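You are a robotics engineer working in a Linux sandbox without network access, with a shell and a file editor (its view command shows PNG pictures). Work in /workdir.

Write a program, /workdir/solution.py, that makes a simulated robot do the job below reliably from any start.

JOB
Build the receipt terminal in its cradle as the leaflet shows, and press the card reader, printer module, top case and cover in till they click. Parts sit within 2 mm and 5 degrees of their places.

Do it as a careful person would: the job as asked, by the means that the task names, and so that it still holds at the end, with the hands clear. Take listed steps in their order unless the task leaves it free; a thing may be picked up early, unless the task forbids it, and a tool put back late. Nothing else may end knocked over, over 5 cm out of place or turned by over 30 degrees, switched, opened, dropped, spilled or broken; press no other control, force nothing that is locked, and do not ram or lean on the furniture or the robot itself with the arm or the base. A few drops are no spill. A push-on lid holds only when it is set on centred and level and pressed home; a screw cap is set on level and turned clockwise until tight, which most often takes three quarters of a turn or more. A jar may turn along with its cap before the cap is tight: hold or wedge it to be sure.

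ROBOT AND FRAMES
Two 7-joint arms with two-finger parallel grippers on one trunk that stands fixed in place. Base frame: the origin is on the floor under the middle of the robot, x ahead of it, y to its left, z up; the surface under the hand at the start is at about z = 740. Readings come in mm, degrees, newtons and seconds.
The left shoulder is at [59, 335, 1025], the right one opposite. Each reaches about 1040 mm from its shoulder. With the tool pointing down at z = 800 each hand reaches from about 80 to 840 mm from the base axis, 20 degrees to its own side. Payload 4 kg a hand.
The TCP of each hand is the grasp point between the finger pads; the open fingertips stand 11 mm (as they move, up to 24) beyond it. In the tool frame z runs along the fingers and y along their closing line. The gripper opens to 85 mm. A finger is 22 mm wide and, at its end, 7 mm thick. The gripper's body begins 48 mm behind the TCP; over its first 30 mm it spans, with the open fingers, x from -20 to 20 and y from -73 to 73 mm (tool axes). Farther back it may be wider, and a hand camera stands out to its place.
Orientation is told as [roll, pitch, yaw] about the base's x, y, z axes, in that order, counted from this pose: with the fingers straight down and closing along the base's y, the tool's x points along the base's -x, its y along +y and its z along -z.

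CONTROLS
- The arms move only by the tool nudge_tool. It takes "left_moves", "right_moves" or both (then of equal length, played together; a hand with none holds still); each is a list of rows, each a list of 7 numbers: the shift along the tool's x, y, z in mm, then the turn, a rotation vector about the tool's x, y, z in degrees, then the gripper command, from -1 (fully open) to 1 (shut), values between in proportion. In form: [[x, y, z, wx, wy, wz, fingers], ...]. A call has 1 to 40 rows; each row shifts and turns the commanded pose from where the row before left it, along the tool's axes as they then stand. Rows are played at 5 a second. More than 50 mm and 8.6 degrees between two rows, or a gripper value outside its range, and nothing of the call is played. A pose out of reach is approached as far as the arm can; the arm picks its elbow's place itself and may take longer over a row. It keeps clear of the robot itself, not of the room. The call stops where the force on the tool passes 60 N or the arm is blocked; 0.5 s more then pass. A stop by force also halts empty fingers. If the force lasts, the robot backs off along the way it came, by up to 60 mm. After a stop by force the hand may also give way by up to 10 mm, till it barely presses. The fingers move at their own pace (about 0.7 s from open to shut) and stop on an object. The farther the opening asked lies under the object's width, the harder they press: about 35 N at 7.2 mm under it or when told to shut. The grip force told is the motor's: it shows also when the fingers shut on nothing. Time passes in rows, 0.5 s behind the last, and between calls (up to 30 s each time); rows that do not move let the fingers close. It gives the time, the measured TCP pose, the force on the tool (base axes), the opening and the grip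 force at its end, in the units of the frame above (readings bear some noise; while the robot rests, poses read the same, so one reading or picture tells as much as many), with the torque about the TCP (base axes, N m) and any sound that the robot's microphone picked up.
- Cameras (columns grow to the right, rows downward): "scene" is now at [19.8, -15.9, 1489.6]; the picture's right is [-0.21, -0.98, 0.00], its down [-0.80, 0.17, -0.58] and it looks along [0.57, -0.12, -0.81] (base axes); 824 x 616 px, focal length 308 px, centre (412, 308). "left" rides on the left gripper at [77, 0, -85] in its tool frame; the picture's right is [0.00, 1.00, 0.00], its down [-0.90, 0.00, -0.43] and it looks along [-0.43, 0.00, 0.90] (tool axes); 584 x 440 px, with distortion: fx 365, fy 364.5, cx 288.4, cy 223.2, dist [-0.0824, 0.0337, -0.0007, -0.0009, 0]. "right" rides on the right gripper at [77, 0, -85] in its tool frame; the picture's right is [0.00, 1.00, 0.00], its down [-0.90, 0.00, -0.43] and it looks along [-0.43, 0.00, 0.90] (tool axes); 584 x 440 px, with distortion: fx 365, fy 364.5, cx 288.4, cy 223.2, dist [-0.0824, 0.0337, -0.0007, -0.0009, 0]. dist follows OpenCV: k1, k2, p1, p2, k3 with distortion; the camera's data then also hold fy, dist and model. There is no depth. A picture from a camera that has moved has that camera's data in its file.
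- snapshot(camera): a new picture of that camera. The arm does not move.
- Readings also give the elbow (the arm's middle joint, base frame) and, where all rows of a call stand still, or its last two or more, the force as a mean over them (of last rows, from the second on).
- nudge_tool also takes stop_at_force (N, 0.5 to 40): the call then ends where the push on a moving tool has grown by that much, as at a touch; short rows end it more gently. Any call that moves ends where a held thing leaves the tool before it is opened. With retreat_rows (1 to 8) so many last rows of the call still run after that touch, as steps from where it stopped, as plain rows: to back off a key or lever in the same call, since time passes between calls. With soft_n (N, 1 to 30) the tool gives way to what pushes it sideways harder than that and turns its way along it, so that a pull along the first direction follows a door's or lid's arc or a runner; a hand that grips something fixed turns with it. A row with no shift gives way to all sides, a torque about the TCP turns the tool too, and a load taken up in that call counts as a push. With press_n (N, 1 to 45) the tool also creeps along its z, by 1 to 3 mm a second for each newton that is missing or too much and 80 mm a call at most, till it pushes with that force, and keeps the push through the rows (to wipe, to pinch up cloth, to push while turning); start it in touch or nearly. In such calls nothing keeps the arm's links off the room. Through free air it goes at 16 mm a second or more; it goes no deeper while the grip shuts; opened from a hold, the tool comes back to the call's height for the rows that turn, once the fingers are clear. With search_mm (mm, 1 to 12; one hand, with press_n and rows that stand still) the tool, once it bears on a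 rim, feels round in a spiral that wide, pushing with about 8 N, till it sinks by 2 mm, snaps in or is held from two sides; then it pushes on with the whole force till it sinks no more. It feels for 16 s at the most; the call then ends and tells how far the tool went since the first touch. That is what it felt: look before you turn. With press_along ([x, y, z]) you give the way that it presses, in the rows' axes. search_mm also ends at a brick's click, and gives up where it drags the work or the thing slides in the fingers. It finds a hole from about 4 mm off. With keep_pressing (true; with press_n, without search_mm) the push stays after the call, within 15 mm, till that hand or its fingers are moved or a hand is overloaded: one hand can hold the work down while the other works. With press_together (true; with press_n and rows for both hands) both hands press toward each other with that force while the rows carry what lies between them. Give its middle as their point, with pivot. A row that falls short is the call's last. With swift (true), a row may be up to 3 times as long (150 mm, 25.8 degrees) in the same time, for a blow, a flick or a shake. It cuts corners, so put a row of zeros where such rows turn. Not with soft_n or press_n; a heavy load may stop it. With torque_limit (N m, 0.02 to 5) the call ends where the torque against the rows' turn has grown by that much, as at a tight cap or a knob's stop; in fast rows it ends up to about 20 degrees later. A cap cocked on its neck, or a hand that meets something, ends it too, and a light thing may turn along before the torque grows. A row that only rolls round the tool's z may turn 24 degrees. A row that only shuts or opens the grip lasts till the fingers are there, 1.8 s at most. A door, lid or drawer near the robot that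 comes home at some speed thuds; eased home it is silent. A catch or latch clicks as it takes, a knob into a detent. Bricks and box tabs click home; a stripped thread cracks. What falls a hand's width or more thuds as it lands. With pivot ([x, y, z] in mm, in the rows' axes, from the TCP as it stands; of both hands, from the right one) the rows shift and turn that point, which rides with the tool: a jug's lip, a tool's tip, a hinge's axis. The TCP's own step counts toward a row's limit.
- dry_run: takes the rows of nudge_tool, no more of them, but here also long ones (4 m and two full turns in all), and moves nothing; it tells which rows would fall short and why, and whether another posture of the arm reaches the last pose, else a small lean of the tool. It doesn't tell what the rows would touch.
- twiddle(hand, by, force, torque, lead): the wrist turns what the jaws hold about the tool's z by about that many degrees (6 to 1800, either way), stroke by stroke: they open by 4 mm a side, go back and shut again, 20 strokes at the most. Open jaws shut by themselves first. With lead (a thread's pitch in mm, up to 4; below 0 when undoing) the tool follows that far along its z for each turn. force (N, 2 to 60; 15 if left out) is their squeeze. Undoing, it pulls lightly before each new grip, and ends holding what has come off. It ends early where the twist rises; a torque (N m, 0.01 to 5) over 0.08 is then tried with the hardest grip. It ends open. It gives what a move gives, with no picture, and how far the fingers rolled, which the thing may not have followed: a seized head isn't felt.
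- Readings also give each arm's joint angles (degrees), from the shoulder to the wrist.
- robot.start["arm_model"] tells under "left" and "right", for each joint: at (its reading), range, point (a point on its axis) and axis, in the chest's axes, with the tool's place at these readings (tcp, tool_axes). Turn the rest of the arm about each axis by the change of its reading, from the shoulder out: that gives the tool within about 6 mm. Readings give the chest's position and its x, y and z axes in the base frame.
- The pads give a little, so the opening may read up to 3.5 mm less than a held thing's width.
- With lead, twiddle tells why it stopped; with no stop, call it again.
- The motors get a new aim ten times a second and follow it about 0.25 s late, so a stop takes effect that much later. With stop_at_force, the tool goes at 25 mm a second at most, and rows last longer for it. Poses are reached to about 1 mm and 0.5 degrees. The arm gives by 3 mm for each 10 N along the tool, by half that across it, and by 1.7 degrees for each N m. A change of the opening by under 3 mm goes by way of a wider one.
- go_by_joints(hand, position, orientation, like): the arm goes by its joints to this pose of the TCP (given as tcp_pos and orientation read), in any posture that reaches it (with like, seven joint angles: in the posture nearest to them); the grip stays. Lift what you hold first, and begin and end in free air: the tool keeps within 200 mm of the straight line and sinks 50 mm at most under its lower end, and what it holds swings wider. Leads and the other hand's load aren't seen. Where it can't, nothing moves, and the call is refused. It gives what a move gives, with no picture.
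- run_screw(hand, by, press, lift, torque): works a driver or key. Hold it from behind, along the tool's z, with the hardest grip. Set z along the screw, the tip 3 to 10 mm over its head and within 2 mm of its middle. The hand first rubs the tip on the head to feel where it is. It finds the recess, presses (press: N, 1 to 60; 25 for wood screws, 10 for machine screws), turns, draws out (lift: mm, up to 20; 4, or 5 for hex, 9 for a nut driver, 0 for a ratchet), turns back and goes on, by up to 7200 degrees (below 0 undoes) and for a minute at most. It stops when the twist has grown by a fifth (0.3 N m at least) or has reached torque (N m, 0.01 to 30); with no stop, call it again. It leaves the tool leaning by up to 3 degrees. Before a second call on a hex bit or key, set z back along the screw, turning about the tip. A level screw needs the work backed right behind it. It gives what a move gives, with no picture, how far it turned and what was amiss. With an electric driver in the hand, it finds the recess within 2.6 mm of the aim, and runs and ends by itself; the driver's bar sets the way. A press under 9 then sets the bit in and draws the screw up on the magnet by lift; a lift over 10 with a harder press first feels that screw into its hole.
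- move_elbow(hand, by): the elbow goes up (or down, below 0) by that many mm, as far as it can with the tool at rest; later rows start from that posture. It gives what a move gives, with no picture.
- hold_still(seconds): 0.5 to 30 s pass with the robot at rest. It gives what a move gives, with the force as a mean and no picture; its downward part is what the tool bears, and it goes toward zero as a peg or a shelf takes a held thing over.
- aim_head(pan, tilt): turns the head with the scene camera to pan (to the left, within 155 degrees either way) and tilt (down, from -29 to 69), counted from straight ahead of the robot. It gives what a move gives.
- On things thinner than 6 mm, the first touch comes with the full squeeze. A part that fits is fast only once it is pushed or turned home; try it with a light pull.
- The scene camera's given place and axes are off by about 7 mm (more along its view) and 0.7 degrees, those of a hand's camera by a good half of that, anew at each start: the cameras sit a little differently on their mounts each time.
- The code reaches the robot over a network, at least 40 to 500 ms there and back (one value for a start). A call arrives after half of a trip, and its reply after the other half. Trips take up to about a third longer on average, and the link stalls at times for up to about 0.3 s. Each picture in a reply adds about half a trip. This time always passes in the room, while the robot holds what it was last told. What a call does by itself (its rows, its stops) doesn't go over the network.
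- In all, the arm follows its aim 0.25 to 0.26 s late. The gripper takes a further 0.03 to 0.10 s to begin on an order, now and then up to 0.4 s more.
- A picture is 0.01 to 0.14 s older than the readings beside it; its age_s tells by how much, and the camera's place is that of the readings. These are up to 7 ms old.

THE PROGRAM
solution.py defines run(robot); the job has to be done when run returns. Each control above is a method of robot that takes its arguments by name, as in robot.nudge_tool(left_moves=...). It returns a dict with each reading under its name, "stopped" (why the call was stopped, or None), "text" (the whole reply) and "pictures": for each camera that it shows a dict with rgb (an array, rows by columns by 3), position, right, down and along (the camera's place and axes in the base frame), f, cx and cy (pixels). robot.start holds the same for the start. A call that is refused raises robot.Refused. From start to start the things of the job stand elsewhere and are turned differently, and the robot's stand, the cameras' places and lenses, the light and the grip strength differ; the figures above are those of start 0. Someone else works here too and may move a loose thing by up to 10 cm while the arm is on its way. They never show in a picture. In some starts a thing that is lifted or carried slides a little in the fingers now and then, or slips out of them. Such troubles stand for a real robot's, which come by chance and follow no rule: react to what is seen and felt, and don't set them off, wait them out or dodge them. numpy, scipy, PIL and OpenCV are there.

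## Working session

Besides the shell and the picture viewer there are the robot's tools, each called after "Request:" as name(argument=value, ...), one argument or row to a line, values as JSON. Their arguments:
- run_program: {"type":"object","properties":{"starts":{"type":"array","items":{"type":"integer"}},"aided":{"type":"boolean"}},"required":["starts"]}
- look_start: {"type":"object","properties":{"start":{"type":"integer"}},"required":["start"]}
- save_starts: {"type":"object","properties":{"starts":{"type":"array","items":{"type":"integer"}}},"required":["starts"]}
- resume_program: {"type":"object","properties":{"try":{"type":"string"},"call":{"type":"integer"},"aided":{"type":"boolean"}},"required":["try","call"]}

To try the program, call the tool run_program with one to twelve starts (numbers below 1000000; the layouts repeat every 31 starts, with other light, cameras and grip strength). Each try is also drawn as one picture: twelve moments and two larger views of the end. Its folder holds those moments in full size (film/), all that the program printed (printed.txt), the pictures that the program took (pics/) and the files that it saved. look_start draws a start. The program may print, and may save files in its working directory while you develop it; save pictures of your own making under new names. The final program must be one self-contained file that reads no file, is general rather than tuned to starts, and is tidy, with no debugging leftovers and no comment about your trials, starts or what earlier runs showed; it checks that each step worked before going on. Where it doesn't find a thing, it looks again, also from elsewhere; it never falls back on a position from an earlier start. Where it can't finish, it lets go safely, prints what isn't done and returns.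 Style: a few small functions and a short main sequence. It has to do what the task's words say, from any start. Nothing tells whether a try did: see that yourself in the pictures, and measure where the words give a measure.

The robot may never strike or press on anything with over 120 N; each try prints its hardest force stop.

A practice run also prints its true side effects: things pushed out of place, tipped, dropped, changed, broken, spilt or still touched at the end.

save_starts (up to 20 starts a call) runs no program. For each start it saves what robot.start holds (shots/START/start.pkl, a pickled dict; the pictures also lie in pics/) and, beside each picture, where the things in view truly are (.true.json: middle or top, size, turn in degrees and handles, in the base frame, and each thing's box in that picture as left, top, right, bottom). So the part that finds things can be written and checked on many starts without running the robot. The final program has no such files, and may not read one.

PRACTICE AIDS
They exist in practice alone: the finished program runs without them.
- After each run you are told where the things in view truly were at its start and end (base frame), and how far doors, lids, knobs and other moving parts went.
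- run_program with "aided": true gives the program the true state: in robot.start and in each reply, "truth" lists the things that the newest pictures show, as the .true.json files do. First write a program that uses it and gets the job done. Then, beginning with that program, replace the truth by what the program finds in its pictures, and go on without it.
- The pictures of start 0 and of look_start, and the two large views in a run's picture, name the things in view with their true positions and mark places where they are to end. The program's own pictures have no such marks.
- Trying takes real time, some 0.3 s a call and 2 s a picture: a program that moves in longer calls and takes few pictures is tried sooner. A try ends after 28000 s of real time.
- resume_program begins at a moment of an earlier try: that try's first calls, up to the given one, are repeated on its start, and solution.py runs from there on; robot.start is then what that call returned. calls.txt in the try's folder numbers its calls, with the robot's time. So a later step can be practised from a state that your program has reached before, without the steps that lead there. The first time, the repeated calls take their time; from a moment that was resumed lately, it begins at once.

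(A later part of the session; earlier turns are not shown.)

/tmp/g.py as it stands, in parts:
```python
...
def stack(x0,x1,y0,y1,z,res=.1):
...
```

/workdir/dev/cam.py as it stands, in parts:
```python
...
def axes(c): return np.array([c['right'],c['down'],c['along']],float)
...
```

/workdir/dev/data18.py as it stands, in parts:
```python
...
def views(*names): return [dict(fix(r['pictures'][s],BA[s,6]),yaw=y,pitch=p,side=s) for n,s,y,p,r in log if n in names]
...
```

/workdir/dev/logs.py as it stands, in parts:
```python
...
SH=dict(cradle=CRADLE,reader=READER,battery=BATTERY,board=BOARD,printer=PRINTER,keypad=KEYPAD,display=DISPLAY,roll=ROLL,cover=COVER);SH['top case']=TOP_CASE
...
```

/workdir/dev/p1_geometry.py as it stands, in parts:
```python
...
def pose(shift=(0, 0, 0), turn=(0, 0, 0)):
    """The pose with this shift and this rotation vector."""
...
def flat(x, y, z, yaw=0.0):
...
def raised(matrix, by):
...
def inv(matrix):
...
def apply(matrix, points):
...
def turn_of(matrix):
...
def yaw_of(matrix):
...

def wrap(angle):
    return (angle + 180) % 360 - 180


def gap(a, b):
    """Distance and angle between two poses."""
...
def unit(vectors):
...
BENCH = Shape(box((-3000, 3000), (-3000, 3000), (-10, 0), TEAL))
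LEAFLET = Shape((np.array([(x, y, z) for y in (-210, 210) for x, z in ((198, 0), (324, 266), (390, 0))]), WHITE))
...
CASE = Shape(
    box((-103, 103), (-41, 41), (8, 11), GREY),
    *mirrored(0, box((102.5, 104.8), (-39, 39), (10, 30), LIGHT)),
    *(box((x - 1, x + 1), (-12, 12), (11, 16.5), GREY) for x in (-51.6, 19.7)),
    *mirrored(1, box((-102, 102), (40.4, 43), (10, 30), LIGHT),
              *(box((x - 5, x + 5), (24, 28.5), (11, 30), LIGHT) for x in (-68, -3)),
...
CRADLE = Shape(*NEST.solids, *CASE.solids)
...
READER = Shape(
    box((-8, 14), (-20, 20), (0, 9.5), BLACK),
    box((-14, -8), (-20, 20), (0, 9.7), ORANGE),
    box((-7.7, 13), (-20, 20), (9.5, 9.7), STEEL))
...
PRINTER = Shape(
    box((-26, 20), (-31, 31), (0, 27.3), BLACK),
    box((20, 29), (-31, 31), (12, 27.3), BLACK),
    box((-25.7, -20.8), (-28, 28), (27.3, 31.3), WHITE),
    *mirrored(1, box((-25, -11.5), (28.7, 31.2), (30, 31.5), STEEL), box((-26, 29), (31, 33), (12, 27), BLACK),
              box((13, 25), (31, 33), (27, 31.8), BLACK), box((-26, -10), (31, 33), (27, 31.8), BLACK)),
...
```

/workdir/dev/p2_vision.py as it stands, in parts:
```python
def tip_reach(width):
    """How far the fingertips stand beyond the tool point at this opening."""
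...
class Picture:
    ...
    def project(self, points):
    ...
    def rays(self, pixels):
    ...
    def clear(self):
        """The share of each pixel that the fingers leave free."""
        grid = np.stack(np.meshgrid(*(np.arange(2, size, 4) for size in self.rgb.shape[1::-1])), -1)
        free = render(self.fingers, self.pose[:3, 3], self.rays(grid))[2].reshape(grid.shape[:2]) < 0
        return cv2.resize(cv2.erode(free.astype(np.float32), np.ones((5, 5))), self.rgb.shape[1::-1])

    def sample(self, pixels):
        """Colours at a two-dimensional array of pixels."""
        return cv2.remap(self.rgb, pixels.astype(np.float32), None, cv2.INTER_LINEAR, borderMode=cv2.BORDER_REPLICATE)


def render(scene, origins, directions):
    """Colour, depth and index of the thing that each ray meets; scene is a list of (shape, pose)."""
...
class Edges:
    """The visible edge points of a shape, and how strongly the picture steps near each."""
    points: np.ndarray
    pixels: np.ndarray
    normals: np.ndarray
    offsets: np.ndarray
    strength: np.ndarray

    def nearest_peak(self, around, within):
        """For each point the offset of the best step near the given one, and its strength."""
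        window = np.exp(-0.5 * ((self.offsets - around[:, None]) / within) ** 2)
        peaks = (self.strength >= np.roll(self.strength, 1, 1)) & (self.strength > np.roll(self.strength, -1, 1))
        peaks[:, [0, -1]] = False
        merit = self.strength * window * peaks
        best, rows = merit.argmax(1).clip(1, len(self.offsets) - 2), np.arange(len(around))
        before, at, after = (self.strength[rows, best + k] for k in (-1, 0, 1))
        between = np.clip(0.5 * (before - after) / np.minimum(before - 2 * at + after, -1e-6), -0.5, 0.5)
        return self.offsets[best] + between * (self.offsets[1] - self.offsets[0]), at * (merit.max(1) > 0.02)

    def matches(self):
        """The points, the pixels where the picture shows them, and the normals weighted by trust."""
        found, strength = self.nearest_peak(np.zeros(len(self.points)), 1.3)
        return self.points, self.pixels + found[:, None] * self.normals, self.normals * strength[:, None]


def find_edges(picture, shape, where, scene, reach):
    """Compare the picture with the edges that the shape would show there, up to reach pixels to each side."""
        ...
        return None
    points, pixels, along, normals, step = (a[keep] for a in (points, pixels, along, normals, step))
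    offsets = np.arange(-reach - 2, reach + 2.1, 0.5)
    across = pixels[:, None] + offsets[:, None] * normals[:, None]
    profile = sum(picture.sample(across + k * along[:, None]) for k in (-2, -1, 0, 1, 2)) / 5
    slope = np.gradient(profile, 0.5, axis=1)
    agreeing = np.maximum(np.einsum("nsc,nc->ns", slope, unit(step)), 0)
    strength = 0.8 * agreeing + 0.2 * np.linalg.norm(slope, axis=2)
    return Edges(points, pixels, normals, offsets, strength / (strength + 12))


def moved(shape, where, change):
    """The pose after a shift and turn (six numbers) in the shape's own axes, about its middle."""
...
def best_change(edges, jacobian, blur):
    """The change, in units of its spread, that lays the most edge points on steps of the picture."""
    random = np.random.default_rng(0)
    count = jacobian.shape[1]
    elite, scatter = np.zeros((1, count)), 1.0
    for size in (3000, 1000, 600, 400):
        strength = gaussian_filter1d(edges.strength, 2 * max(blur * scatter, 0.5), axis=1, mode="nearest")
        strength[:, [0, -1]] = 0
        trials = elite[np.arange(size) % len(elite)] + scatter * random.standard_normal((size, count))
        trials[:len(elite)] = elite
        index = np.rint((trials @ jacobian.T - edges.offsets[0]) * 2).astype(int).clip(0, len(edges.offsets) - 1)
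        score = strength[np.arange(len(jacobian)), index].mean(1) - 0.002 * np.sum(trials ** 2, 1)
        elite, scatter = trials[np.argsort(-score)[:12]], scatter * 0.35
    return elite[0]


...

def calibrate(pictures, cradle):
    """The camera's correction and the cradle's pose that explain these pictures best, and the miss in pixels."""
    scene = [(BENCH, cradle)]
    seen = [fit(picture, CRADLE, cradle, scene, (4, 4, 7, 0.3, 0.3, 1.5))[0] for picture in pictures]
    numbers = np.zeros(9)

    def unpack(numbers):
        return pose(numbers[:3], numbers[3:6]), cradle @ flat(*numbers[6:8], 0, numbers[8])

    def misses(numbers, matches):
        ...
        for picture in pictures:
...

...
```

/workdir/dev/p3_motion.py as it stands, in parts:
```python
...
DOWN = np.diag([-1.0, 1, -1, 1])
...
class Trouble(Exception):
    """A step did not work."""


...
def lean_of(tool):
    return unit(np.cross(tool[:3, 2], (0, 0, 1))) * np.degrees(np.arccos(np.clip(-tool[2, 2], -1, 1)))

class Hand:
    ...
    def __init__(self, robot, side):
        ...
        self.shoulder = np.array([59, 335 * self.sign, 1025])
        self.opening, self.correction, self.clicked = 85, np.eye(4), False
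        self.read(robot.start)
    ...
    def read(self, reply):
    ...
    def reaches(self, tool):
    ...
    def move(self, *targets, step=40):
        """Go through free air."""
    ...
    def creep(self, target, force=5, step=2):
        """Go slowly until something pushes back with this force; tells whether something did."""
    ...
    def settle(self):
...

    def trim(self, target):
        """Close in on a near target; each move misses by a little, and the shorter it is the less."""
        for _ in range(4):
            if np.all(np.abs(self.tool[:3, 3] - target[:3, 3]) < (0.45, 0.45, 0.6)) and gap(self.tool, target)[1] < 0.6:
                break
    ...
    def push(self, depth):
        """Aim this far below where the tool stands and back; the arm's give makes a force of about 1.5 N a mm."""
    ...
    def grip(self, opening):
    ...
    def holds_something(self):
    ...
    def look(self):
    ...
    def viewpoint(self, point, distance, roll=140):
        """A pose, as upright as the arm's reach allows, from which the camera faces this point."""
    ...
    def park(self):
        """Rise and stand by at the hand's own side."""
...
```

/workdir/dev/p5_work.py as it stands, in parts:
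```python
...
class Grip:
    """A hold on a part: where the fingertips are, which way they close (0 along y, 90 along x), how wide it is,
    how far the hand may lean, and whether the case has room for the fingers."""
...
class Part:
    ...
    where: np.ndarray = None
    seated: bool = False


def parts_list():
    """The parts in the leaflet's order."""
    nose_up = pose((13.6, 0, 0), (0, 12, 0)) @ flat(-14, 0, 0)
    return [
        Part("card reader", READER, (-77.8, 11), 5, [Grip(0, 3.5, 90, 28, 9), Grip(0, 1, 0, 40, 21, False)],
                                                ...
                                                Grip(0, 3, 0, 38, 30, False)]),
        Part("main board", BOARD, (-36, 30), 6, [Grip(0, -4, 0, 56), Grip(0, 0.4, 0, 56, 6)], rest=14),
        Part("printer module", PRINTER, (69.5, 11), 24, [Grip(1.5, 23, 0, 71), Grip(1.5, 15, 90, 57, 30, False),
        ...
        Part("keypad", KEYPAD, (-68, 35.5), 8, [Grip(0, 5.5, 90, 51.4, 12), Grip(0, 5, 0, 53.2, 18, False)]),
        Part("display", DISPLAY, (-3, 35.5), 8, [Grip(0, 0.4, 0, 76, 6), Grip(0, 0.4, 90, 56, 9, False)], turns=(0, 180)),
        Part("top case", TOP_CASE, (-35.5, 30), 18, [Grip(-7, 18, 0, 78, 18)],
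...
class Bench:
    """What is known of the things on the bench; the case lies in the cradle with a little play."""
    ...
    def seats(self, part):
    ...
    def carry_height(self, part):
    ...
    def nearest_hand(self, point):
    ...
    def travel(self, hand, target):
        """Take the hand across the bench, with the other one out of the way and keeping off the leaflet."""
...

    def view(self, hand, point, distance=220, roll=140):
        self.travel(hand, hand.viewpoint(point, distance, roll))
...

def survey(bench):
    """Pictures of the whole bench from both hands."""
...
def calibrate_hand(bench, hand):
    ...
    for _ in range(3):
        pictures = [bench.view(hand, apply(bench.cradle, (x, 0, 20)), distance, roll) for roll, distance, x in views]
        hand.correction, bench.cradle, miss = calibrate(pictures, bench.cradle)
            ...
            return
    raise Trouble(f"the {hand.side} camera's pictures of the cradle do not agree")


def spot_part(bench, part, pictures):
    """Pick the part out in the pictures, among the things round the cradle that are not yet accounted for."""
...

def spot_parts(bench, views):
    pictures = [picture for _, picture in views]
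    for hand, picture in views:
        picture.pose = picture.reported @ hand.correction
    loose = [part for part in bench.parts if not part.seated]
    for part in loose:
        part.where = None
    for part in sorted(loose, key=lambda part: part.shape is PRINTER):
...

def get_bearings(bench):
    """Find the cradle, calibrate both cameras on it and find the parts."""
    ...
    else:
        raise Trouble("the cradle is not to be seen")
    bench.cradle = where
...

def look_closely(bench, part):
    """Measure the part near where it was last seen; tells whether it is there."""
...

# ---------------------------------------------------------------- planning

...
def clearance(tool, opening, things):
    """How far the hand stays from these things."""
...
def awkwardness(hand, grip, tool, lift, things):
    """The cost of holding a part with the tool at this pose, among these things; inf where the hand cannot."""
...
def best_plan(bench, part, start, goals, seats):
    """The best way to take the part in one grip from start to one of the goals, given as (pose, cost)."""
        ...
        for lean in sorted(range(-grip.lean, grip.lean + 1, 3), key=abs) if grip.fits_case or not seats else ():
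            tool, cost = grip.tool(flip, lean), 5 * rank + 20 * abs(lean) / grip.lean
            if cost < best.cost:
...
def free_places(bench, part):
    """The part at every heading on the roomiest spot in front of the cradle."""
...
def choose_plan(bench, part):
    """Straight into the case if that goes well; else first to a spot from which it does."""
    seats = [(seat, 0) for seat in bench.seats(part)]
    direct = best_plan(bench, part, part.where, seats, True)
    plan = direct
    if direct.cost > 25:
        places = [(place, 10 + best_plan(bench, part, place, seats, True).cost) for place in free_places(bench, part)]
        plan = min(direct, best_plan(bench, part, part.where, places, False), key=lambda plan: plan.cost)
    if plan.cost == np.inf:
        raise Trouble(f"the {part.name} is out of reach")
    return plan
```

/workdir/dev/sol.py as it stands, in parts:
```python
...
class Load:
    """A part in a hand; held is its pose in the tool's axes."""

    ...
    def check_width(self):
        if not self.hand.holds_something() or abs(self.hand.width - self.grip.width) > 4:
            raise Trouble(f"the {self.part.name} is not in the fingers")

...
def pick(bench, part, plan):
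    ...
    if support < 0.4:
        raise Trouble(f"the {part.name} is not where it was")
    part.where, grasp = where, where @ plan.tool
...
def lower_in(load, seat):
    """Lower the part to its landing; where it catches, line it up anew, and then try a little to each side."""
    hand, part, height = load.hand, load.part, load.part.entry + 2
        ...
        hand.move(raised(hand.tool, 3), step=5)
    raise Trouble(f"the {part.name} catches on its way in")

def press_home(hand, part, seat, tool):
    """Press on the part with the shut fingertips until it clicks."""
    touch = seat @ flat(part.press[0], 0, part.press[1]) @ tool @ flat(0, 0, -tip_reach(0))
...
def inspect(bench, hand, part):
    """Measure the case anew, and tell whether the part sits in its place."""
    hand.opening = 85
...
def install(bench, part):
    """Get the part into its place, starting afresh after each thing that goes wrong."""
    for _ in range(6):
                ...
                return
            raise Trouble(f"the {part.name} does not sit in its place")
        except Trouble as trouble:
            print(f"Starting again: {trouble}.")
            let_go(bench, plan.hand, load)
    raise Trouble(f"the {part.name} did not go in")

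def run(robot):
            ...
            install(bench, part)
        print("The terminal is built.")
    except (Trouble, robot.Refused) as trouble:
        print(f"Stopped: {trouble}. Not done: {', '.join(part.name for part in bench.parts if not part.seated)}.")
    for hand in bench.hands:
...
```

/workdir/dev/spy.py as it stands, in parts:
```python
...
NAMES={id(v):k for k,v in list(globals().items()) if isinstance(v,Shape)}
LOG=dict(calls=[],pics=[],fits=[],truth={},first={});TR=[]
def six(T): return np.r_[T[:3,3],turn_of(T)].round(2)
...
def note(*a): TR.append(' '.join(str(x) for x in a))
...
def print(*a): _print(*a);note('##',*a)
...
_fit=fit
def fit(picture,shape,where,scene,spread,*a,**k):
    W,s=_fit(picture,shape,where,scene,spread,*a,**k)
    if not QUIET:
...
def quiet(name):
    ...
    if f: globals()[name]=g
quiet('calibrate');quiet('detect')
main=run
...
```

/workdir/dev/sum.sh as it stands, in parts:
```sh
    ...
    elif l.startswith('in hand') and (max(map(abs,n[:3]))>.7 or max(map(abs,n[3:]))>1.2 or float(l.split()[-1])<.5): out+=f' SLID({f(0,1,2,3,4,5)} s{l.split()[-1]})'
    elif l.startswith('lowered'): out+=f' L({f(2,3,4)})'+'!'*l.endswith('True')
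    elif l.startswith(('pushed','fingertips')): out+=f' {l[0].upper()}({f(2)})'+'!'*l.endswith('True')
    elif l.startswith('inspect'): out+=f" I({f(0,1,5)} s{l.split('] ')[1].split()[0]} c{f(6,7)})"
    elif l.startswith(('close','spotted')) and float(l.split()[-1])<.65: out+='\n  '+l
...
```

View /workdir/v/a.png

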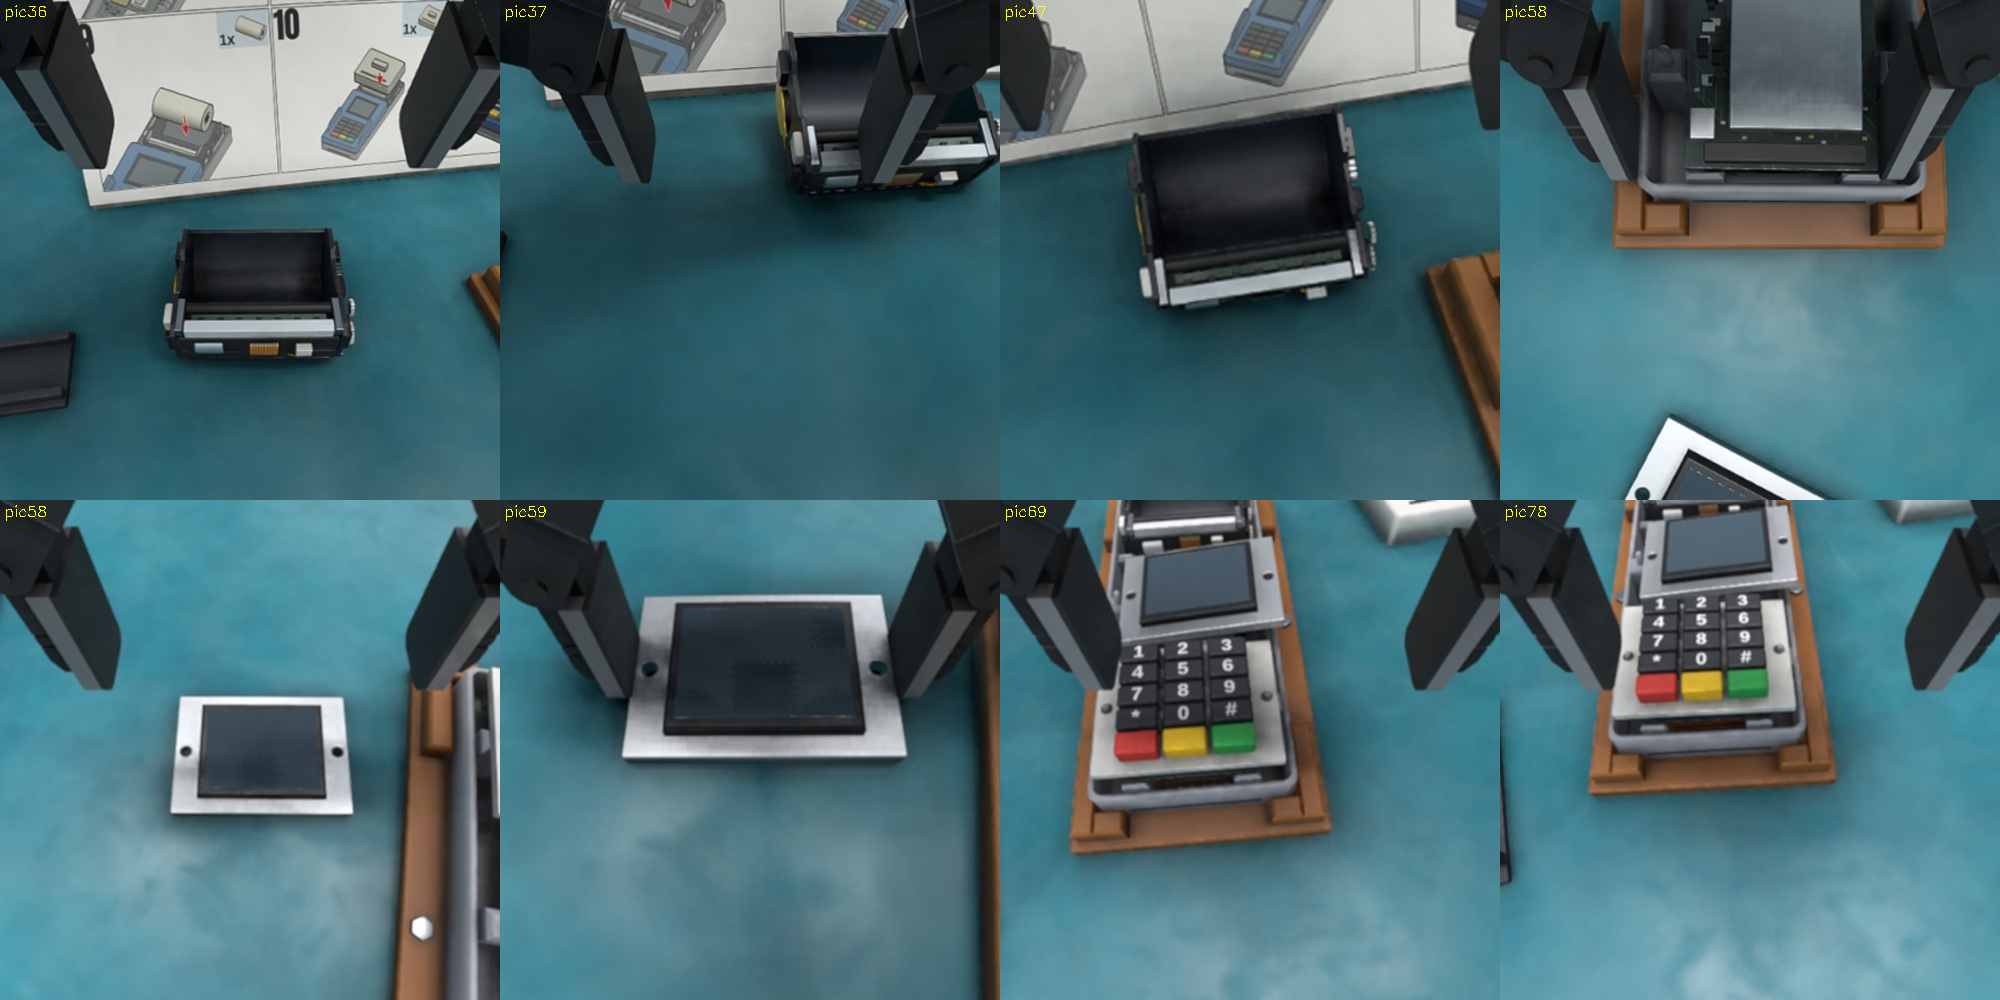

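```bash
cd /workdir; python - <<'E'
p='dev/p2_vision.py';s=open(p).read()
s=s.replace('''    offsets: np.ndarray
    strength: np.ndarray

''','''    strength: np.ndarray

    @property
    def offsets(self):
        """The offsets along the normals, in pixels, for which the strength is given."""
        return (np.arange(self.strength.shape[1]) - self.strength.shape[1] // 2) / 2

''')
s=s.replace("Edges(points, pixels, normals, offsets, strength","Edges(points, pixels, normals, strength")
a=s.index("def fit(");b=s.index("def calibrate(")
s=s[:a]+'''def fit(pictures, shape, where, scene, spread):
    """Fit the shape's pose to the pictures' edges; spread tells how far off each of its six numbers may be.

    Returns the pose and the share of its edges that the pictures bear out.
    """
    basis = np.diag(np.array(spread, float))[np.flatnonzero(spread)]
    total, support = np.zeros(len(basis)), 0.0
    scale = pictures[0].lens[0, 0] / np.linalg.norm(apply(where, shape.middle) - pictures[0].pose[:3, 3])
    swing = scale * (max(spread[:3]) + np.radians(max(spread[3:])) * np.linalg.norm(shape.high - shape.middle) / 2)
    for reach in (int(min(5 + 3 * swing, 70)), 4, 4):
        here, *nudged = (moved(shape, where, (total + k) @ basis) for k in (0, *np.eye(len(basis)) / 100))
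        seen = [(picture, edges) for picture in pictures if (edges := find_edges(picture, shape, here, scene, reach))]
        if not seen:
            return where, 0.0
        jacobian = np.hstack([[100 * np.sum((picture.project(apply(near, edges.points)) - edges.pixels) * edges.normals, 1)
                               for near in nudged] for picture, edges in seen]).T
        edges = Edges(*map(np.concatenate, zip(*(vars(edges).values() for _, edges in seen))))
        change = best_change(edges, jacobian, swing / 5) if reach > 4 else np.zeros(len(basis))
        for within in (2.0, 1.3, 1.0, 1.0):
            found, strength = edges.nearest_peak(jacobian @ change, within)
            miss = found - jacobian @ change
            weighted = jacobian.T * strength / (1 + (miss / (0.6 * within)) ** 2)
            change += np.linalg.solve(weighted @ jacobian + np.eye(len(basis)), weighted @ miss - total - change)
        total += change
        support = np.mean((strength > 0.25) & (np.abs(miss) < 1.2))
    return moved(shape, where, total @ basis), support


'''+s[b:]
s=s.replace("fit(picture, CRADLE, cradle","fit([picture], CRADLE, cradle")
s=s.replace('''    count = jacobian.shape[1]
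''','''    every = 1 + len(jacobian) // 400
    count, jacobian = jacobian.shape[1], jacobian[::every]
''').replace("gaussian_filter1d(edges.strength, 2","gaussian_filter1d(edges.strength[::every], 2")
open(p,'w').write(s)

p='dev/p1_geometry.py';s=open(p).read()
s=s.replace('''def wrap(angle):''','''def tilt_of(matrix):
    return np.degrees(np.arccos(np.clip(matrix[2, 2], -1, 1)))


def wrap(angle):''')
open(p,'w').write(s)

p='dev/p3_motion.py';s=open(p).read()
s=s.replace("* np.degrees(np.arccos(np.clip(-tool[2, 2], -1, 1)))","* tilt_of(tool @ DOWN)")
s=s.replace('''    def trim(self, target):''','''    def trim(self, target, within):''')
s=s.replace("< (0.45, 0.45, 0.6)) and gap(self.tool, target)[1] < 0.6:","< (within, within, 0.6)) and gap(self.tool, target)[1] < 1:")
s=s.replace("self.opening, self.correction, self.clicked = 85, np.eye(4), False","self.opening, self.correction, self.clicked, self.load = 85, np.eye(4), False, None")
open(p,'w').write(s)
E
cat > dev/p4_find.py <<'E'


# ---------------------------------------------------------------- finding

BENCH_HEIGHT = 740
TABLE = [(BENCH, flat(0, 0, BENCH_HEIGHT))]
ON_PLANE, FREE = np.array([1, 1, 0, 0, 0, 1]), np.ones(6)
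CELL, SIDE = 2.5, 256


def tone(colours):
    """Colours on a scale on which hue counts for more than shade."""
    logs = np.log(colours.astype(np.float32) + 30)
    return logs - 0.7 * logs.mean(-1, keepdims=True) - 1.4


def likeness(picture, shape, where, scene):
    """How well the picture's colours agree with the shape standing there (1 at best), and how much of it is in view.

    It counts against the shape where the scene without it explains the picture about as well.
    """
    grid = np.meshgrid(*(np.linspace(shape.low[k] - 7, shape.high[k] + 7, 40) for k in (0, 1)), shape.top)
    pixels = picture.project(apply(where, np.stack(grid, -1).reshape(-1, 3)))
    pixels = pixels[picture.shows(pixels[None])[0]]
    if len(pixels) < 300:
        return 0.0, 0.0
    (own, depth, _), (rest, behind, _) = (render(things, picture.pose[:3, 3], picture.rays(pixels))
                                          for things in ([(shape, where)], scene))
    tones = map(tone, (picture.sample(pixels[None])[0], np.where((depth < behind)[:, None], own, rest), rest))
    seen, drawn, without = (unit((a - a.mean(0)).ravel()) for a in tones)
    return seen @ drawn - max(seen @ without - seen @ drawn + 0.15, 0), len(pixels) / 40 ** 2


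def measure(pictures, shape, starts, scene, spread):
    """Fit the shape from each of these poses; returns the best pose and its merit, from edges and colours together."""
    results = []
    for start in starts:
        where, support = fit(pictures, shape, start, scene, spread)
        alike, shares = np.transpose([likeness(picture, shape, where, scene) for picture in pictures])
        merit = (alike @ shares / (shares.sum() + 1e-9) + support) / 2 * min(shares.max() / 0.7, 1)
        results.append((where, merit - tilt_of(where) / 1000))
    return best_of(results)


def best_of(results):
    return max(results, key=lambda result: result[1], default=(None, 0.0))


def both_ways(where):
    return [where, where @ flat(0, 0, 0, 180)]


@functools.cache
def top_view(shape, yaw):
    """The shape on the bench from straight above: three planes of contrast, rows along x and columns along y."""
    half = np.abs(apply(flat(0, 0, 0, yaw), shape.corners)).max(0) + 7
    x, y = (np.arange(-round(h / CELL), round(h / CELL) + 1) * CELL for h in half[:2])
    origins = np.stack(np.meshgrid(x, y, 100, indexing="ij"), -1).reshape(-1, 3)
    colour = render([(shape, flat(0, 0, 0, yaw)), (BENCH, np.eye(4))], origins, np.tile((0, 0, -1.0), (len(origins), 1)))[0]
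    view = tone(cv2.GaussianBlur(colour.reshape(len(x), len(y), 3), (0, 0), 0.6))
    return (view - view.mean((0, 1))).transpose(2, 0, 1)


def match_maps(picture, shape, grid):
    """For each heading, how like the shape's top view the picture is round each point of this level grid."""
    pixels = picture.project(grid)
    view, shown = tone(cv2.GaussianBlur(picture.sample(pixels), (0, 0), 0.6)), picture.shows(pixels)
    view[~shown] = np.median(view[shown], axis=0)
    spectrum, squares, maps = rfft2(view.transpose(2, 0, 1)), np.sum(view ** 2, 2), []
    for yaw in range(0, 360, 12):
        template = top_view(shape, yaw)
        size = np.array(template.shape[1:])
        product = irfft2(np.sum(spectrum * rfft2(template, (SIDE, SIDE)).conj(), 0)) / size.prod()
        means, power = (cv2.blur(a, size[::-1].tolist()) for a in (view, squares))
        drawn = 3 * np.mean(template ** 2)
        seen = np.maximum(power - np.einsum("rck,rck->rc", means, means), 0.2 * drawn)
        maps.append(np.pad(product[:1 - size[0], :1 - size[1]], np.c_[size // 2, size // 2]) / np.sqrt(drawn * seen))
    return np.array(maps)


def sightings(pictures, shape, height):
    """The places at this height where the pictures together look most like the shape, as (match, pose)."""
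    eye, ahead = pictures[0].pose[:3, 3], pictures[0].pose[:3, 2]
    middle = eye + ahead * (height + shape.top - eye[2]) / ahead[2]
    grid = middle + CELL * np.dstack([*np.indices((SIDE, SIDE)) - SIDE / 2, np.zeros((SIDE, SIDE))])
    maps = sum(match_maps(picture, shape, grid) for picture in pictures) / len(pictures)
    best, yaws = maps.max(0), 12 * maps.argmax(0)
    peaks = zip(*np.nonzero((best == cv2.dilate(best, np.ones((11, 11)))) & (best > 0.12)))
    return [(best[peak], flat(*grid[peak][:2], height, yaws[peak])) for peak in peaks]


def detect(pictures, shape, heights, scene, allowed=lambda where: True):
    """The shape's most likely level pose in any one of these pictures, among those allowed, and its merit."""
    found = [(match, where, picture) for picture in pictures for height in heights
             for match, where in sightings([picture], shape, height) if allowed(where)]
    results = []
    for _, where, picture in sorted(found, key=lambda sighting: -sighting[0])[:16]:
        results.append(measure([picture], shape, both_ways(where), scene, (4, 4, 0, 0, 0, 6)))
        if len(results) > 3 and best_of(results)[1] > 0.7:
            break
    return best_of(results)


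def detect_askew(pictures, shape, scene, allowed):
    """The same for a shape that may lie tilted and on other things, from pictures of one place from several sides."""
    found = [(match, where) for height in range(BENCH_HEIGHT, BENCH_HEIGHT + 65, 8)
             for match, where in sightings(pictures, shape, height) if allowed(where)]
    tilts = [(0, 0, 0, x, y, 0) for x in (-18, 0, 18) for y in (-18, 0, 18)]
    starts = [moved(shape, way, np.array(tilt)) for _, where in sorted(found, key=lambda sighting: -sighting[0])[:12]
              for way in both_ways(where) for tilt in tilts]
    starts.sort(key=lambda start: -sum(np.prod(likeness(picture, shape, start, scene)) for picture in pictures))
    results = sorted((measure(pictures, shape, [start], scene, (3, 3, 4, 7, 7, 5)) for start in starts[:12]),
                     key=lambda result: -result[1])
    starts = [way for where, _ in results[:3] for way in both_ways(where)]
    return best_of([*results, measure(pictures, shape, starts, scene, (2, 2, 2, 4, 4, 3))])
E
python - <<'E'
p='/workdir/dev/p2_vision.py';s=open(p).read()
s=s.replace('''    def sample(self, pixels):''','''    def shows(self, pixels):
        """Which of a two-dimensional array of pixels lie in the picture, clear of the fingers."""
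        return cv2.remap(self.clear, pixels.astype(np.float32), None, cv2.INTER_LINEAR) > 0.9

    def sample(self, pixels):''').replace("np.ones((5, 5))), self.rgb","np.ones((3, 3))), self.rgb")
open(p,'w').write(s)

p='/workdir/dev/p5_work.py';s=open(p).read()
s=s.replace("Grip(0, 0.4, 0, 76, 6), Grip(0, 0.4, 90, 56, 9, False)","Grip(0, -0.7, 0, 76, 6), Grip(0, -0.7, 90, 56, 9, False)").replace("Grip(0, 0.4, 0, 56, 6)]","Grip(0, -0.7, 0, 56, 6)]")
s=s.replace('''    seated: bool = False

''','''    seated: bool = False
    missed: list = field(default_factory=list)           # the grips that have come to nothing

    def lies_flat(self):
        return tilt_of(self.where) < 0.01 and min(abs(self.where[2, 3] - BENCH_HEIGHT - z) for z in (0, self.rest)) < 0.01

''')
a=s.index("    def view(");b=s.index("def survey(")
s=s[:a]+'''    def views(self, hand, point, rolls, distance=220):
        """Pictures of the point from the sides that these angles of the last joint give, as far as there is room."""
        pictures, hand.opening = [], 85
        for roll in rolls:
            tool = hand.viewpoint(point, distance, roll)
            if clearance(tool, 85, [(LEAFLET, self.cradle)]) > 15:
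                self.travel(hand, tool)
                pictures.append(hand.look())
        return pictures


# ---------------------------------------------------------------- surveying

'''+s[b:]
s=s.replace("pictures = [bench.view(hand, apply(bench.cradle, (x, 0, 20)), distance, roll) for roll, distance, x in views]",
 "pictures = [picture for roll, distance, x in views\n                    for picture in bench.views(hand, apply(bench.cradle, (x, 0, 20)), [roll], distance)]")
a=s.index("def spot_part(");b=s.index("def get_bearings(")
s=s[:a]+'''def open_ground(bench, part, ruled_out=()):
    """A test for the places where the part could be: round the cradle, off the leaflets, and not in another thing."""
    others = [other.where for other in bench.parts if other is not part and other.where is not None and not other.seated]

    def allowed(where):
        x, y, z = apply(inv(bench.cradle), where[:3, 3])
        in_cradle, in_leaflet = abs(x) < 125 and abs(y) < 63 and z < 5, x > 195 and not 205 < abs(y + 0.0) < (500 if y > 0 else 370)
        return (abs(y) < 500 and not in_cradle and not in_leaflet
                and all(gap(where, other)[0] > 25 for other in (*others, *ruled_out)))

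    return allowed


def spot_part(bench, part, pictures, ruled_out=()):
    """Pick the part out in pictures of the whole bench; a faint likeness counts only where it is known to be missing."""
    heights = {BENCH_HEIGHT, BENCH_HEIGHT + part.rest}
    where, merit = detect(pictures, part.shape, heights, bench.scene(part.shape), open_ground(bench, part, ruled_out))
    note("spotted", part.name, where is not None and six(where), round(merit, 2))
    if merit > (0.2 if ruled_out else 0.5):
        part.where = where


'''+s[b:]
s=s.replace('''    spot_parts(bench, views)
''','''    for hand, picture in views:
        picture.pose = picture.reported @ hand.correction
    for part in sorted(bench.parts, key=lambda part: part.shape is PRINTER):
        spot_part(bench, part, [picture for _, picture in views])
''')
a=s.index("def look_closely(");b=s.index("# ---------------------------------------------------------------- planning")
s=s[:a]+'''def level_pose(part, where):
    """The nearest pose in which the part lies flat on the bench or on its rest."""
    x, y, z = apply(where, part.shape.middle) - part.shape.middle * (0, 0, 1)
    level = flat(x, y, min((BENCH_HEIGHT, BENCH_HEIGHT + part.rest), key=lambda height: abs(height - z)), yaw_of(where))
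    return level @ flat(*-part.shape.middle[:2], 0)


def examine(bench, part):
    """Look for the part from close by, round where it is thought to be; tells whether it is there."""
    shape, scene = part.shape, bench.scene(part.shape)
    point = apply(level_pose(part, part.where), shape.middle)
    hand = bench.nearest_hand(point)
    pictures = bench.views(hand, point, (20, 140)) or bench.views(hand, point, (175,), 300)
    where, merit = measure(pictures, shape, both_ways(level_pose(part, part.where)), scene, (4, 4, 0, 0, 0, 4))
    note("close", part.name, six(where), round(merit, 2))
    if merit < 0.62 or not part.lies_flat():
        pictures += bench.views(hand, point, (80, -100), 290)
        where, merit = detect_askew(pictures, shape, scene, open_ground(bench, part))
        note("askew", part.name, where is not None and six(where), round(merit, 2))
        if where is not None:
            level, level_merit = measure(pictures, shape, both_ways(level_pose(part, where)), scene, 2 * ON_PLANE)
            note("level", six(level), round(level_merit, 2))
            where, merit = best_of([(where, merit), (level, level_merit + 0.04)])
    if merit > 0.5:
        part.where = where
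    return merit > 0.5


def locate(bench, part):
    """Measure where the part lies; if it is not where it was, look for it all over the bench and in the case."""
    ruled_out = []
    for attempt in range(5):
        if part.where is not None:
            if examine(bench, part):
                return
            ruled_out.append(part.where)
        if attempt in (1, 3):
            part.where = bench.cradle @ flat(55 * (attempt - 2), 0, 30)
        else:
            spot_part(bench, part, [picture for _, picture in survey(bench)], ruled_out)
    raise Stuck(f"the {part.name} is not to be seen")


'''+s[b:]
s=s.replace("cost = grip.tool(flip, lean), 5 * rank + 20 * abs(lean) / grip.lean","cost = grip.tool(flip, lean), 5 * rank + 20 * abs(lean) / grip.lean + 10 * part.missed.count(grip) ** 2")
s=s.replace('''    direct = best_plan(bench, part, part.where, seats, True)
    plan = direct
    if direct.cost > 25:''','''    plan = best_plan(bench, part, part.where, seats if part.lies_flat() else [], True)
    if plan.cost > 25:''').replace("plan = min(direct, best_plan","plan = min(plan, best_plan").replace('raise Trouble(f"the {part.name} is out of reach")','raise Stuck(f"the {part.name} is out of reach")')
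s=s.replace('''raise Trouble(f"the {hand.side} camera's''','''raise Stuck(f"the {hand.side} camera's''').replace('raise Trouble("the cradle is not','raise Stuck("the cradle is not')
open(p,'w').write(s)
p='/workdir/dev/p3_motion.py';s=open(p).read()
s=s.replace('''    """A step did not work."""
''','''    """A step did not work, and may be tried again."""


class Stuck(Exception):
    """The job cannot go on."""
''')
open(p,'w').write(s)
E
cat > dev/p6_handle.py <<'E'


# ---------------------------------------------------------------- handling

class Load:
    """A part in a hand; held is its pose in the tool's axes."""

    def __init__(self, bench, part, plan):
        self.bench, self.part, self.hand, self.grip = bench, part, plan.hand, plan.grip
        pictures, scene = [self.hand.look()], bench.scene(part.shape)
        self.check_width()
        where, support = fit(pictures, part.shape, part.where, scene, 1.5 * ON_PLANE)
        if support < 0.38 or gap(where, part.where)[0] > 4:
            raise Trouble(f"the {part.name} does not lie in the fingers as it should")
        self.held = inv(self.hand.tool) @ where
        self.bias = inv(fit(pictures, part.shape, where, scene, FREE)[0]) @ where

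    def check_width(self):
        if not self.hand.holds_something() or abs(self.hand.width - self.grip.width) > 4:
            raise Trouble(f"the {self.part.name} is not in the fingers")

    def where(self):
        return self.hand.tool @ self.held

    def tool_for(self, where):
        return where @ inv(self.held)

    def recheck(self):
        """Look whether the part has slid in the fingers; tells whether it can be made out."""
        pictures, shape, scene = [self.hand.look()], self.part.shape, self.bench.scene(self.part.shape)
        where = self.where()
        fits = (fit(pictures, shape, where, scene, spread) for spread in (FREE, (4, 4, 4, 6, 6, 2)))
        seen, support = max(fits, key=lambda result: result[1] - 0.01 * gap(result[0], where)[0])
        seen = seen @ self.bias
        note("in hand", six(inv(where) @ seen), round(support, 2))
        if support < 0.35:
            return False
        shift, turn = gap(seen, where)
        if where[2, 3] - seen[2, 3] > 1.2 or shift > 2.6 or turn > 3.2:
            where = seen
        self.held = inv(self.hand.tool) @ fit(pictures, shape, where, scene, 0.7 * ON_PLANE)[0]
        return True

    def carry(self, goal, stop, spare=0):
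        """Lift the part over the other things and bring it down to this height over the goal."""
        height = self.bench.carry_height(self.part) + spare
        lowest = apply(self.where(), self.part.shape.corners)[:, 2].min()
        self.hand.move(raised(self.hand.aim, max(height - lowest, 0)), step=15)
        self.bench.travel(self.hand, self.tool_for(raised(goal, max(height - goal[2, 3], stop))))
        if not self.hand.holds_something():
            raise Trouble(f"the {self.part.name} has slipped out")
        self.hand.creep(self.tool_for(raised(goal, stop)), force=4, step=4)

    def release(self):
        self.part.where, self.hand.load = self.where(), None
        self.hand.grip(self.hand.width + 6)
        self.hand.move(raised(self.hand.aim, 45), step=8)


def pick(bench, part, plan):
    hand, clear = plan.hand, flat(0, 0, part.shape.high[2] - plan.grip.z + 6)
    hand.opening = min(plan.grip.width + 24, 85)
    bench.travel(hand, raised(part.where @ plan.tool, bench.carry_height(part) - part.where[2, 3] + tilt_of(part.where)))
    where, support = fit([hand.look()], part.shape, part.where, bench.scene(part.shape), 3 * ON_PLANE)
    if support < 0.4:
        raise Trouble(f"the {part.name} is not where it was")
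    part.where, grasp = where, where @ plan.tool
    hand.opening = min(plan.grip.width + 10, 85)
    hand.move(where @ clear @ plan.tool, step=20)
    part.missed.append(plan.grip)
    hand.creep(grasp, 6)
    if hand.tool[2, 3] > grasp[2, 3] + 2.5:
        raise Trouble(f"the fingers met something at the {part.name}")
    hand.trim(grasp, 0.9)
    hand.grip(plan.grip.width - 7.5)
    hand.load = Load(bench, part, plan)
    part.missed.pop()
    return hand.load


def put_down(load, place, spare=0):
    load.carry(place, 14 + spare, spare)
    if load.recheck():
        load.hand.creep(load.tool_for(raised(place, 10)), force=3, step=3)
    load.hand.creep(load.tool_for(raised(place, -5)), force=2, step=1.5)
    load.release()
    load.part.where = level_pose(load.part, load.part.where)


def lower_in(load, seat):
    """Lower the part to its landing; where it catches, line it up anew, and then try a little to each side."""
    hand, part, height = load.hand, load.part, load.part.entry + 2
    snaps = part.press and part.shape is not READER
    load.carry(seat @ part.landing, height + 3)
    rings = [(r * np.cos(a), r * np.sin(a)) for r in (1, 2) for a in np.radians((180, 0, 90, 270)) + np.pi / 4 * (r - 1)]
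    for x, y in [(0, 0), (0, 0), *rings]:
        load.check_width()
        if not load.recheck():
            raise Trouble(f"the {part.name} cannot be made out in the fingers")
        landing = flat(x, y, 0) @ seat @ part.landing
        hand.trim(load.tool_for(flat(part.slant * min(height / 16, 1), 0, height) @ landing), 0.45)
        hand.creep(load.tool_for(raised(landing, 1 if snaps else -2.5)), force=4, step=1)
        short = load.where()[2, 3] - landing[2, 3]
        note("lowered", part.name, np.round((x, y), 1), six(inv(seat @ part.landing) @ load.where()), hand.clicked)
        if hand.clicked or hand.holds_something() and short < (2.5 if snaps else 1.8):
            return
        height = short + 2.5
        hand.move(raised(hand.tool, 3), step=5)
    raise Trouble(f"the {part.name} catches on its way in")


def push_till_click(hand):
    for depth in (6, 14):
        if not hand.clicked:
            hand.push(depth)
            note("pushed", six(hand.tool), hand.clicked)


def seat_part(load, seat):
    load.hand.clicked = False
    lower_in(load, seat)
    if load.part.press and load.part.shape is not READER:
        push_till_click(load.hand)
    load.release()


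def press_home(bench, part, plan):
    """Press on the part with the shut fingertips until it clicks."""
    hand = plan.hand
    touch = plan.goal @ flat(part.press[0], 0, part.press[1]) @ pose(turn=turn_of(plan.tool)) @ flat(0, 0, -tip_reach(0))
    hand.opening = 0
    bench.travel(hand, raised(touch, 45))
    hand.move(raised(touch, 18), step=10)
    hand.creep(raised(touch, -3), force=3, step=1.5)
    note("fingertips", six(inv(touch) @ hand.tool), hand.clicked)
    push_till_click(hand)
    hand.move(raised(hand.aim, 45), step=10)


def nearest_seat(bench, part):
    return min(bench.seats(part), key=lambda seat: gap(seat, part.where)[1])


def inspect(bench, hand, part):
    """Measure the case anew, and tell whether the part sits in its place."""
    part.where = nearest_seat(bench, part)
    pictures = bench.views(hand, apply(part.where, (0, 0, part.shape.top)), (20, 140), 230)
    case, support = fit(pictures, CASE, bench.case, bench.scene(CASE), 0.6 * ON_PLANE)
    if support > 0.4 and gap(case, bench.cradle)[0] < 2.5:
        bench.case = case
    seat = nearest_seat(bench, part)
    part.where, support = fit(pictures, part.shape, seat, bench.scene(part.shape), 1.5 * FREE)
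    shift, turn = gap(part.where, seat)
    note("inspect", part.name, six(inv(seat) @ part.where), round(support, 2), "case", six(inv(bench.cradle) @ bench.case))
    return support > 0.4 and shift < 2.5 and turn < 4


def free_hands(bench):
    """Leave both hands empty and above the things; what one still carries is set down on a free spot."""
    for hand in bench.hands:
        hand.settle()
        load, hand.aim = hand.load, hand.tool
        if load and hand.holds_something():
            spare = 0 if abs(hand.width - load.grip.width) < 2 and load.recheck() else 50
            place = min(free_places(bench, load.part), key=lambda place: gap(place, load.where())[1] / 20
                        + awkwardness(hand, load.grip, load.tool_for(place), 60, []))
            put_down(load, place, spare)
        elif load:
            load.part.where, hand.load = load.where(), None
        if hand.holds_something():
            hand.grip(hand.width + 10)
        if hand.aim[2, 3] < 840:
            hand.move(raised(hand.aim, 850 - hand.aim[2, 3]), step=10)


def attempt(bench, part):
    """One try at getting the part from where it is to its place, or to a spot from which that will go."""
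    locate(bench, part)
    seat = nearest_seat(bench, part)
    shift, turn = gap(seat, part.where)
    if shift < 2.5 and turn < 4 and not part.press:
        return inspect(bench, bench.nearest_hand(seat[:3, 3]), part)
    plan = choose_plan(bench, part)
    note("## plan", part.name, plan.hand.side, round(plan.cost), plan.grip, lean_of(plan.tool).round(), "seat" if plan.seats else six(plan.goal))
    load = pick(bench, part, plan)
    if not plan.seats:
        put_down(load, plan.goal)
        return False
    seat_part(load, plan.goal)
    if part.press and not plan.hand.clicked:
        press_home(bench, part, plan)
    in_place = inspect(bench, plan.hand, part)
    if not (plan.hand.clicked if part.press else in_place):
        raise Trouble(f"the {part.name} does not sit in its place")
    return True


def install(bench, part):
    """Get the part into its place, starting afresh after each thing that goes wrong."""
    for count in range(10):
        try:
            if count:
                free_hands(bench)
            part.seated = attempt(bench, part)
        except Trouble as trouble:
            print(f"Starting again: {trouble}.")
        if part.seated:
            return
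    raise Stuck(f"the {part.name} did not go in")


def run(robot):
    bench = Bench(robot)
    try:
        get_bearings(bench)
        for part in bench.parts:
            install(bench, part)
        print("The terminal is built.")
    except (Stuck, Trouble, robot.Refused) as trouble:
        print(f"Stopped: {trouble}. Not done: {', '.join(part.name for part in bench.parts if not part.seated)}.")
    try:
        free_hands(bench)
        for hand in bench.hands:
            hand.park()
    except (Trouble, robot.Refused) as trouble:
        print(f"The hands are not parked: {trouble}.")
E
python - <<'E'
p='/workdir/dev/spy.py';s=open(p).read()
s=s.replace("def fit(picture,shape","def fit(pictures,shape").replace("_fit(picture,shape,where,scene,spread,*a,**k)","_fit(pictures,shape,where,scene,spread,*a,**k);picture=pictures[0]")
s=s.replace("quiet('calibrate');quiet('detect')","""quiet('calibrate');quiet('detect');quiet('detect_askew')
_askew=detect_askew
def detect_askew(pictures,shape,scene,allowed):
    t=time.time();W,m=_askew(pictures,shape,scene,allowed)
    LOG.setdefault('askew',[]).append(dict(pics=[p.no for p in pictures],shape=NAMES[id(shape)],scene=[(NAMES[id(a)],b) for a,b in scene],where=W,merit=m,time=time.time()-t))
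    return W,m""")
open(p,'w').write(s)
E
cat > dev/drop.py <<'E'


# ======== development: let each part fall once, near its seat
_carry=Load.carry;DROPPED=set();RNG=None
def carry(load,goal,stop,spare=0):
    global RNG
    part,hand=load.part,load.hand
    RNG=RNG or np.random.default_rng(int(abs(hand.tool[0,3])*1000)%9973)
    if part.name not in DROPPED and goal[2,3]>745:
        DROPPED.add(part.name);h=load.bench.carry_height(part)
        hand.move(raised(hand.aim,max(h-load.where()[2,3],0)),step=15)
        a=RNG.uniform(0,2*np.pi);u=np.array([np.cos(a)*.5,np.sin(a),0]);r=RNG.uniform(0,45)
        at=pose(u*r)@raised(goal,h-goal[2,3])@pose(turn=(RNG.normal(0,3),RNG.normal(0,3),RNG.normal(0,r/2)))
        if not hand.reaches(load.tool_for(at)): at=pose(u*r*.3)@raised(goal,h-goal[2,3])
        load.bench.travel(hand,load.tool_for(at))
        hand.grip(hand.width+7);hand.opening=hand.width
        note('## DROP',part.name,round(r));raise Trouble('dropped on purpose')
    return _carry(load,goal,stop,spare)
Load.carry=carry
E
sed -i "s/    elif l.startswith('lowered'):/    elif l.startswith('askew'): out+=f\" ASKEW({f(0,1,2,3,4,5) if n else ''} m{l.split()[-1]})\"\n    elif l.startswith('level'): out+=f' lv{l.split()[-1]}'\n    elif l.startswith('lowered'):/; s/ I({f(0,1,5)}/ I({f(0,1,2)} t{max(map(abs,n[3:6])):.1f}/; s/elif l.startswith(('pushed','fingertips')): out+=f' {l\[0\].upper()}({f(2)})'/elif l.startswith(('pushed','fingertips')): out+=(f' F({f(2)})' if l[0]=='f' else ' P')/" dev/sum.sh
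bash dev/build.sh dev/spy.py dev/drop.py; cat > /tmp/t.py <<'E'
import sys; sys.path.insert(0,'/workdir/dev')
from show import *
for r,n,pics in (('013_start31','printer',(41,45,47)),('013_start51','display',(63,66,67,78))):
    L=load(r);f=[f for f in L['fits'] if f['shape']==n.upper()][-1];scene=[(getattr(sol,a),b) for a,b in f['scene']]
    P=[picture(L['pics'][k],L['pics'][k]['C']) for k in pics[::-1]];t=time.time()
    W,m=detect_askew(P,SH[n],scene,lambda w:True);print(n,six(W),apply(W,SH[n].middle).round(1),round(m,2),round(time.time()-t))
E
python /tmp/t.py; python dev/t_detect.py 007 010
```

```text
printer [747.49 -28.23 744.02  -0.84 -25.55  -2.57] [740.  -26.3 758. ] 0.71 27
display [ 806.06 -141.72  742.68   17.55  -24.36  -78.36] [ 803.7 -141.5  747.1] 0.68 26
007_start10 crad 0.87 | read 0.92 | batt 0.86 | boar 0.81 !13/1 | prin 0.77 | keyp 0.83 | disp 0.90 | roll 0.88 !9/0 | cove 0.94 | top  0.71 32s
007_start6 crad 0.89 | read 0.93 | batt 0.92 | boar 0.88 | prin 0.77 | keyp 0.90 | disp 0.96 | roll 0.97 | cove 0.88 | top  0.76 31s
010_start11 crad 0.91 | read 0.92 | batt 0.92 | boar 0.87 | prin 0.78 | keyp 0.91 | disp 0.87 | roll 0.96 | cove 0.82 | top  0.59 26s
010_start18 crad 0.78 !8/1 | read 0.92 | batt 0.81 !5/179 | boar 0.80 | prin 0.72 | keyp 0.85 | disp 0.93 | roll 0.97 | cove 0.81 | top  0.63 28s
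010_start9 crad 0.89 | read 0.93 | batt 0.88 | boar 0.85 | prin 0.71 | keyp 0.89 | disp 0.91 | roll 0.96 | cove 0.92 | top  0.72 30s
```

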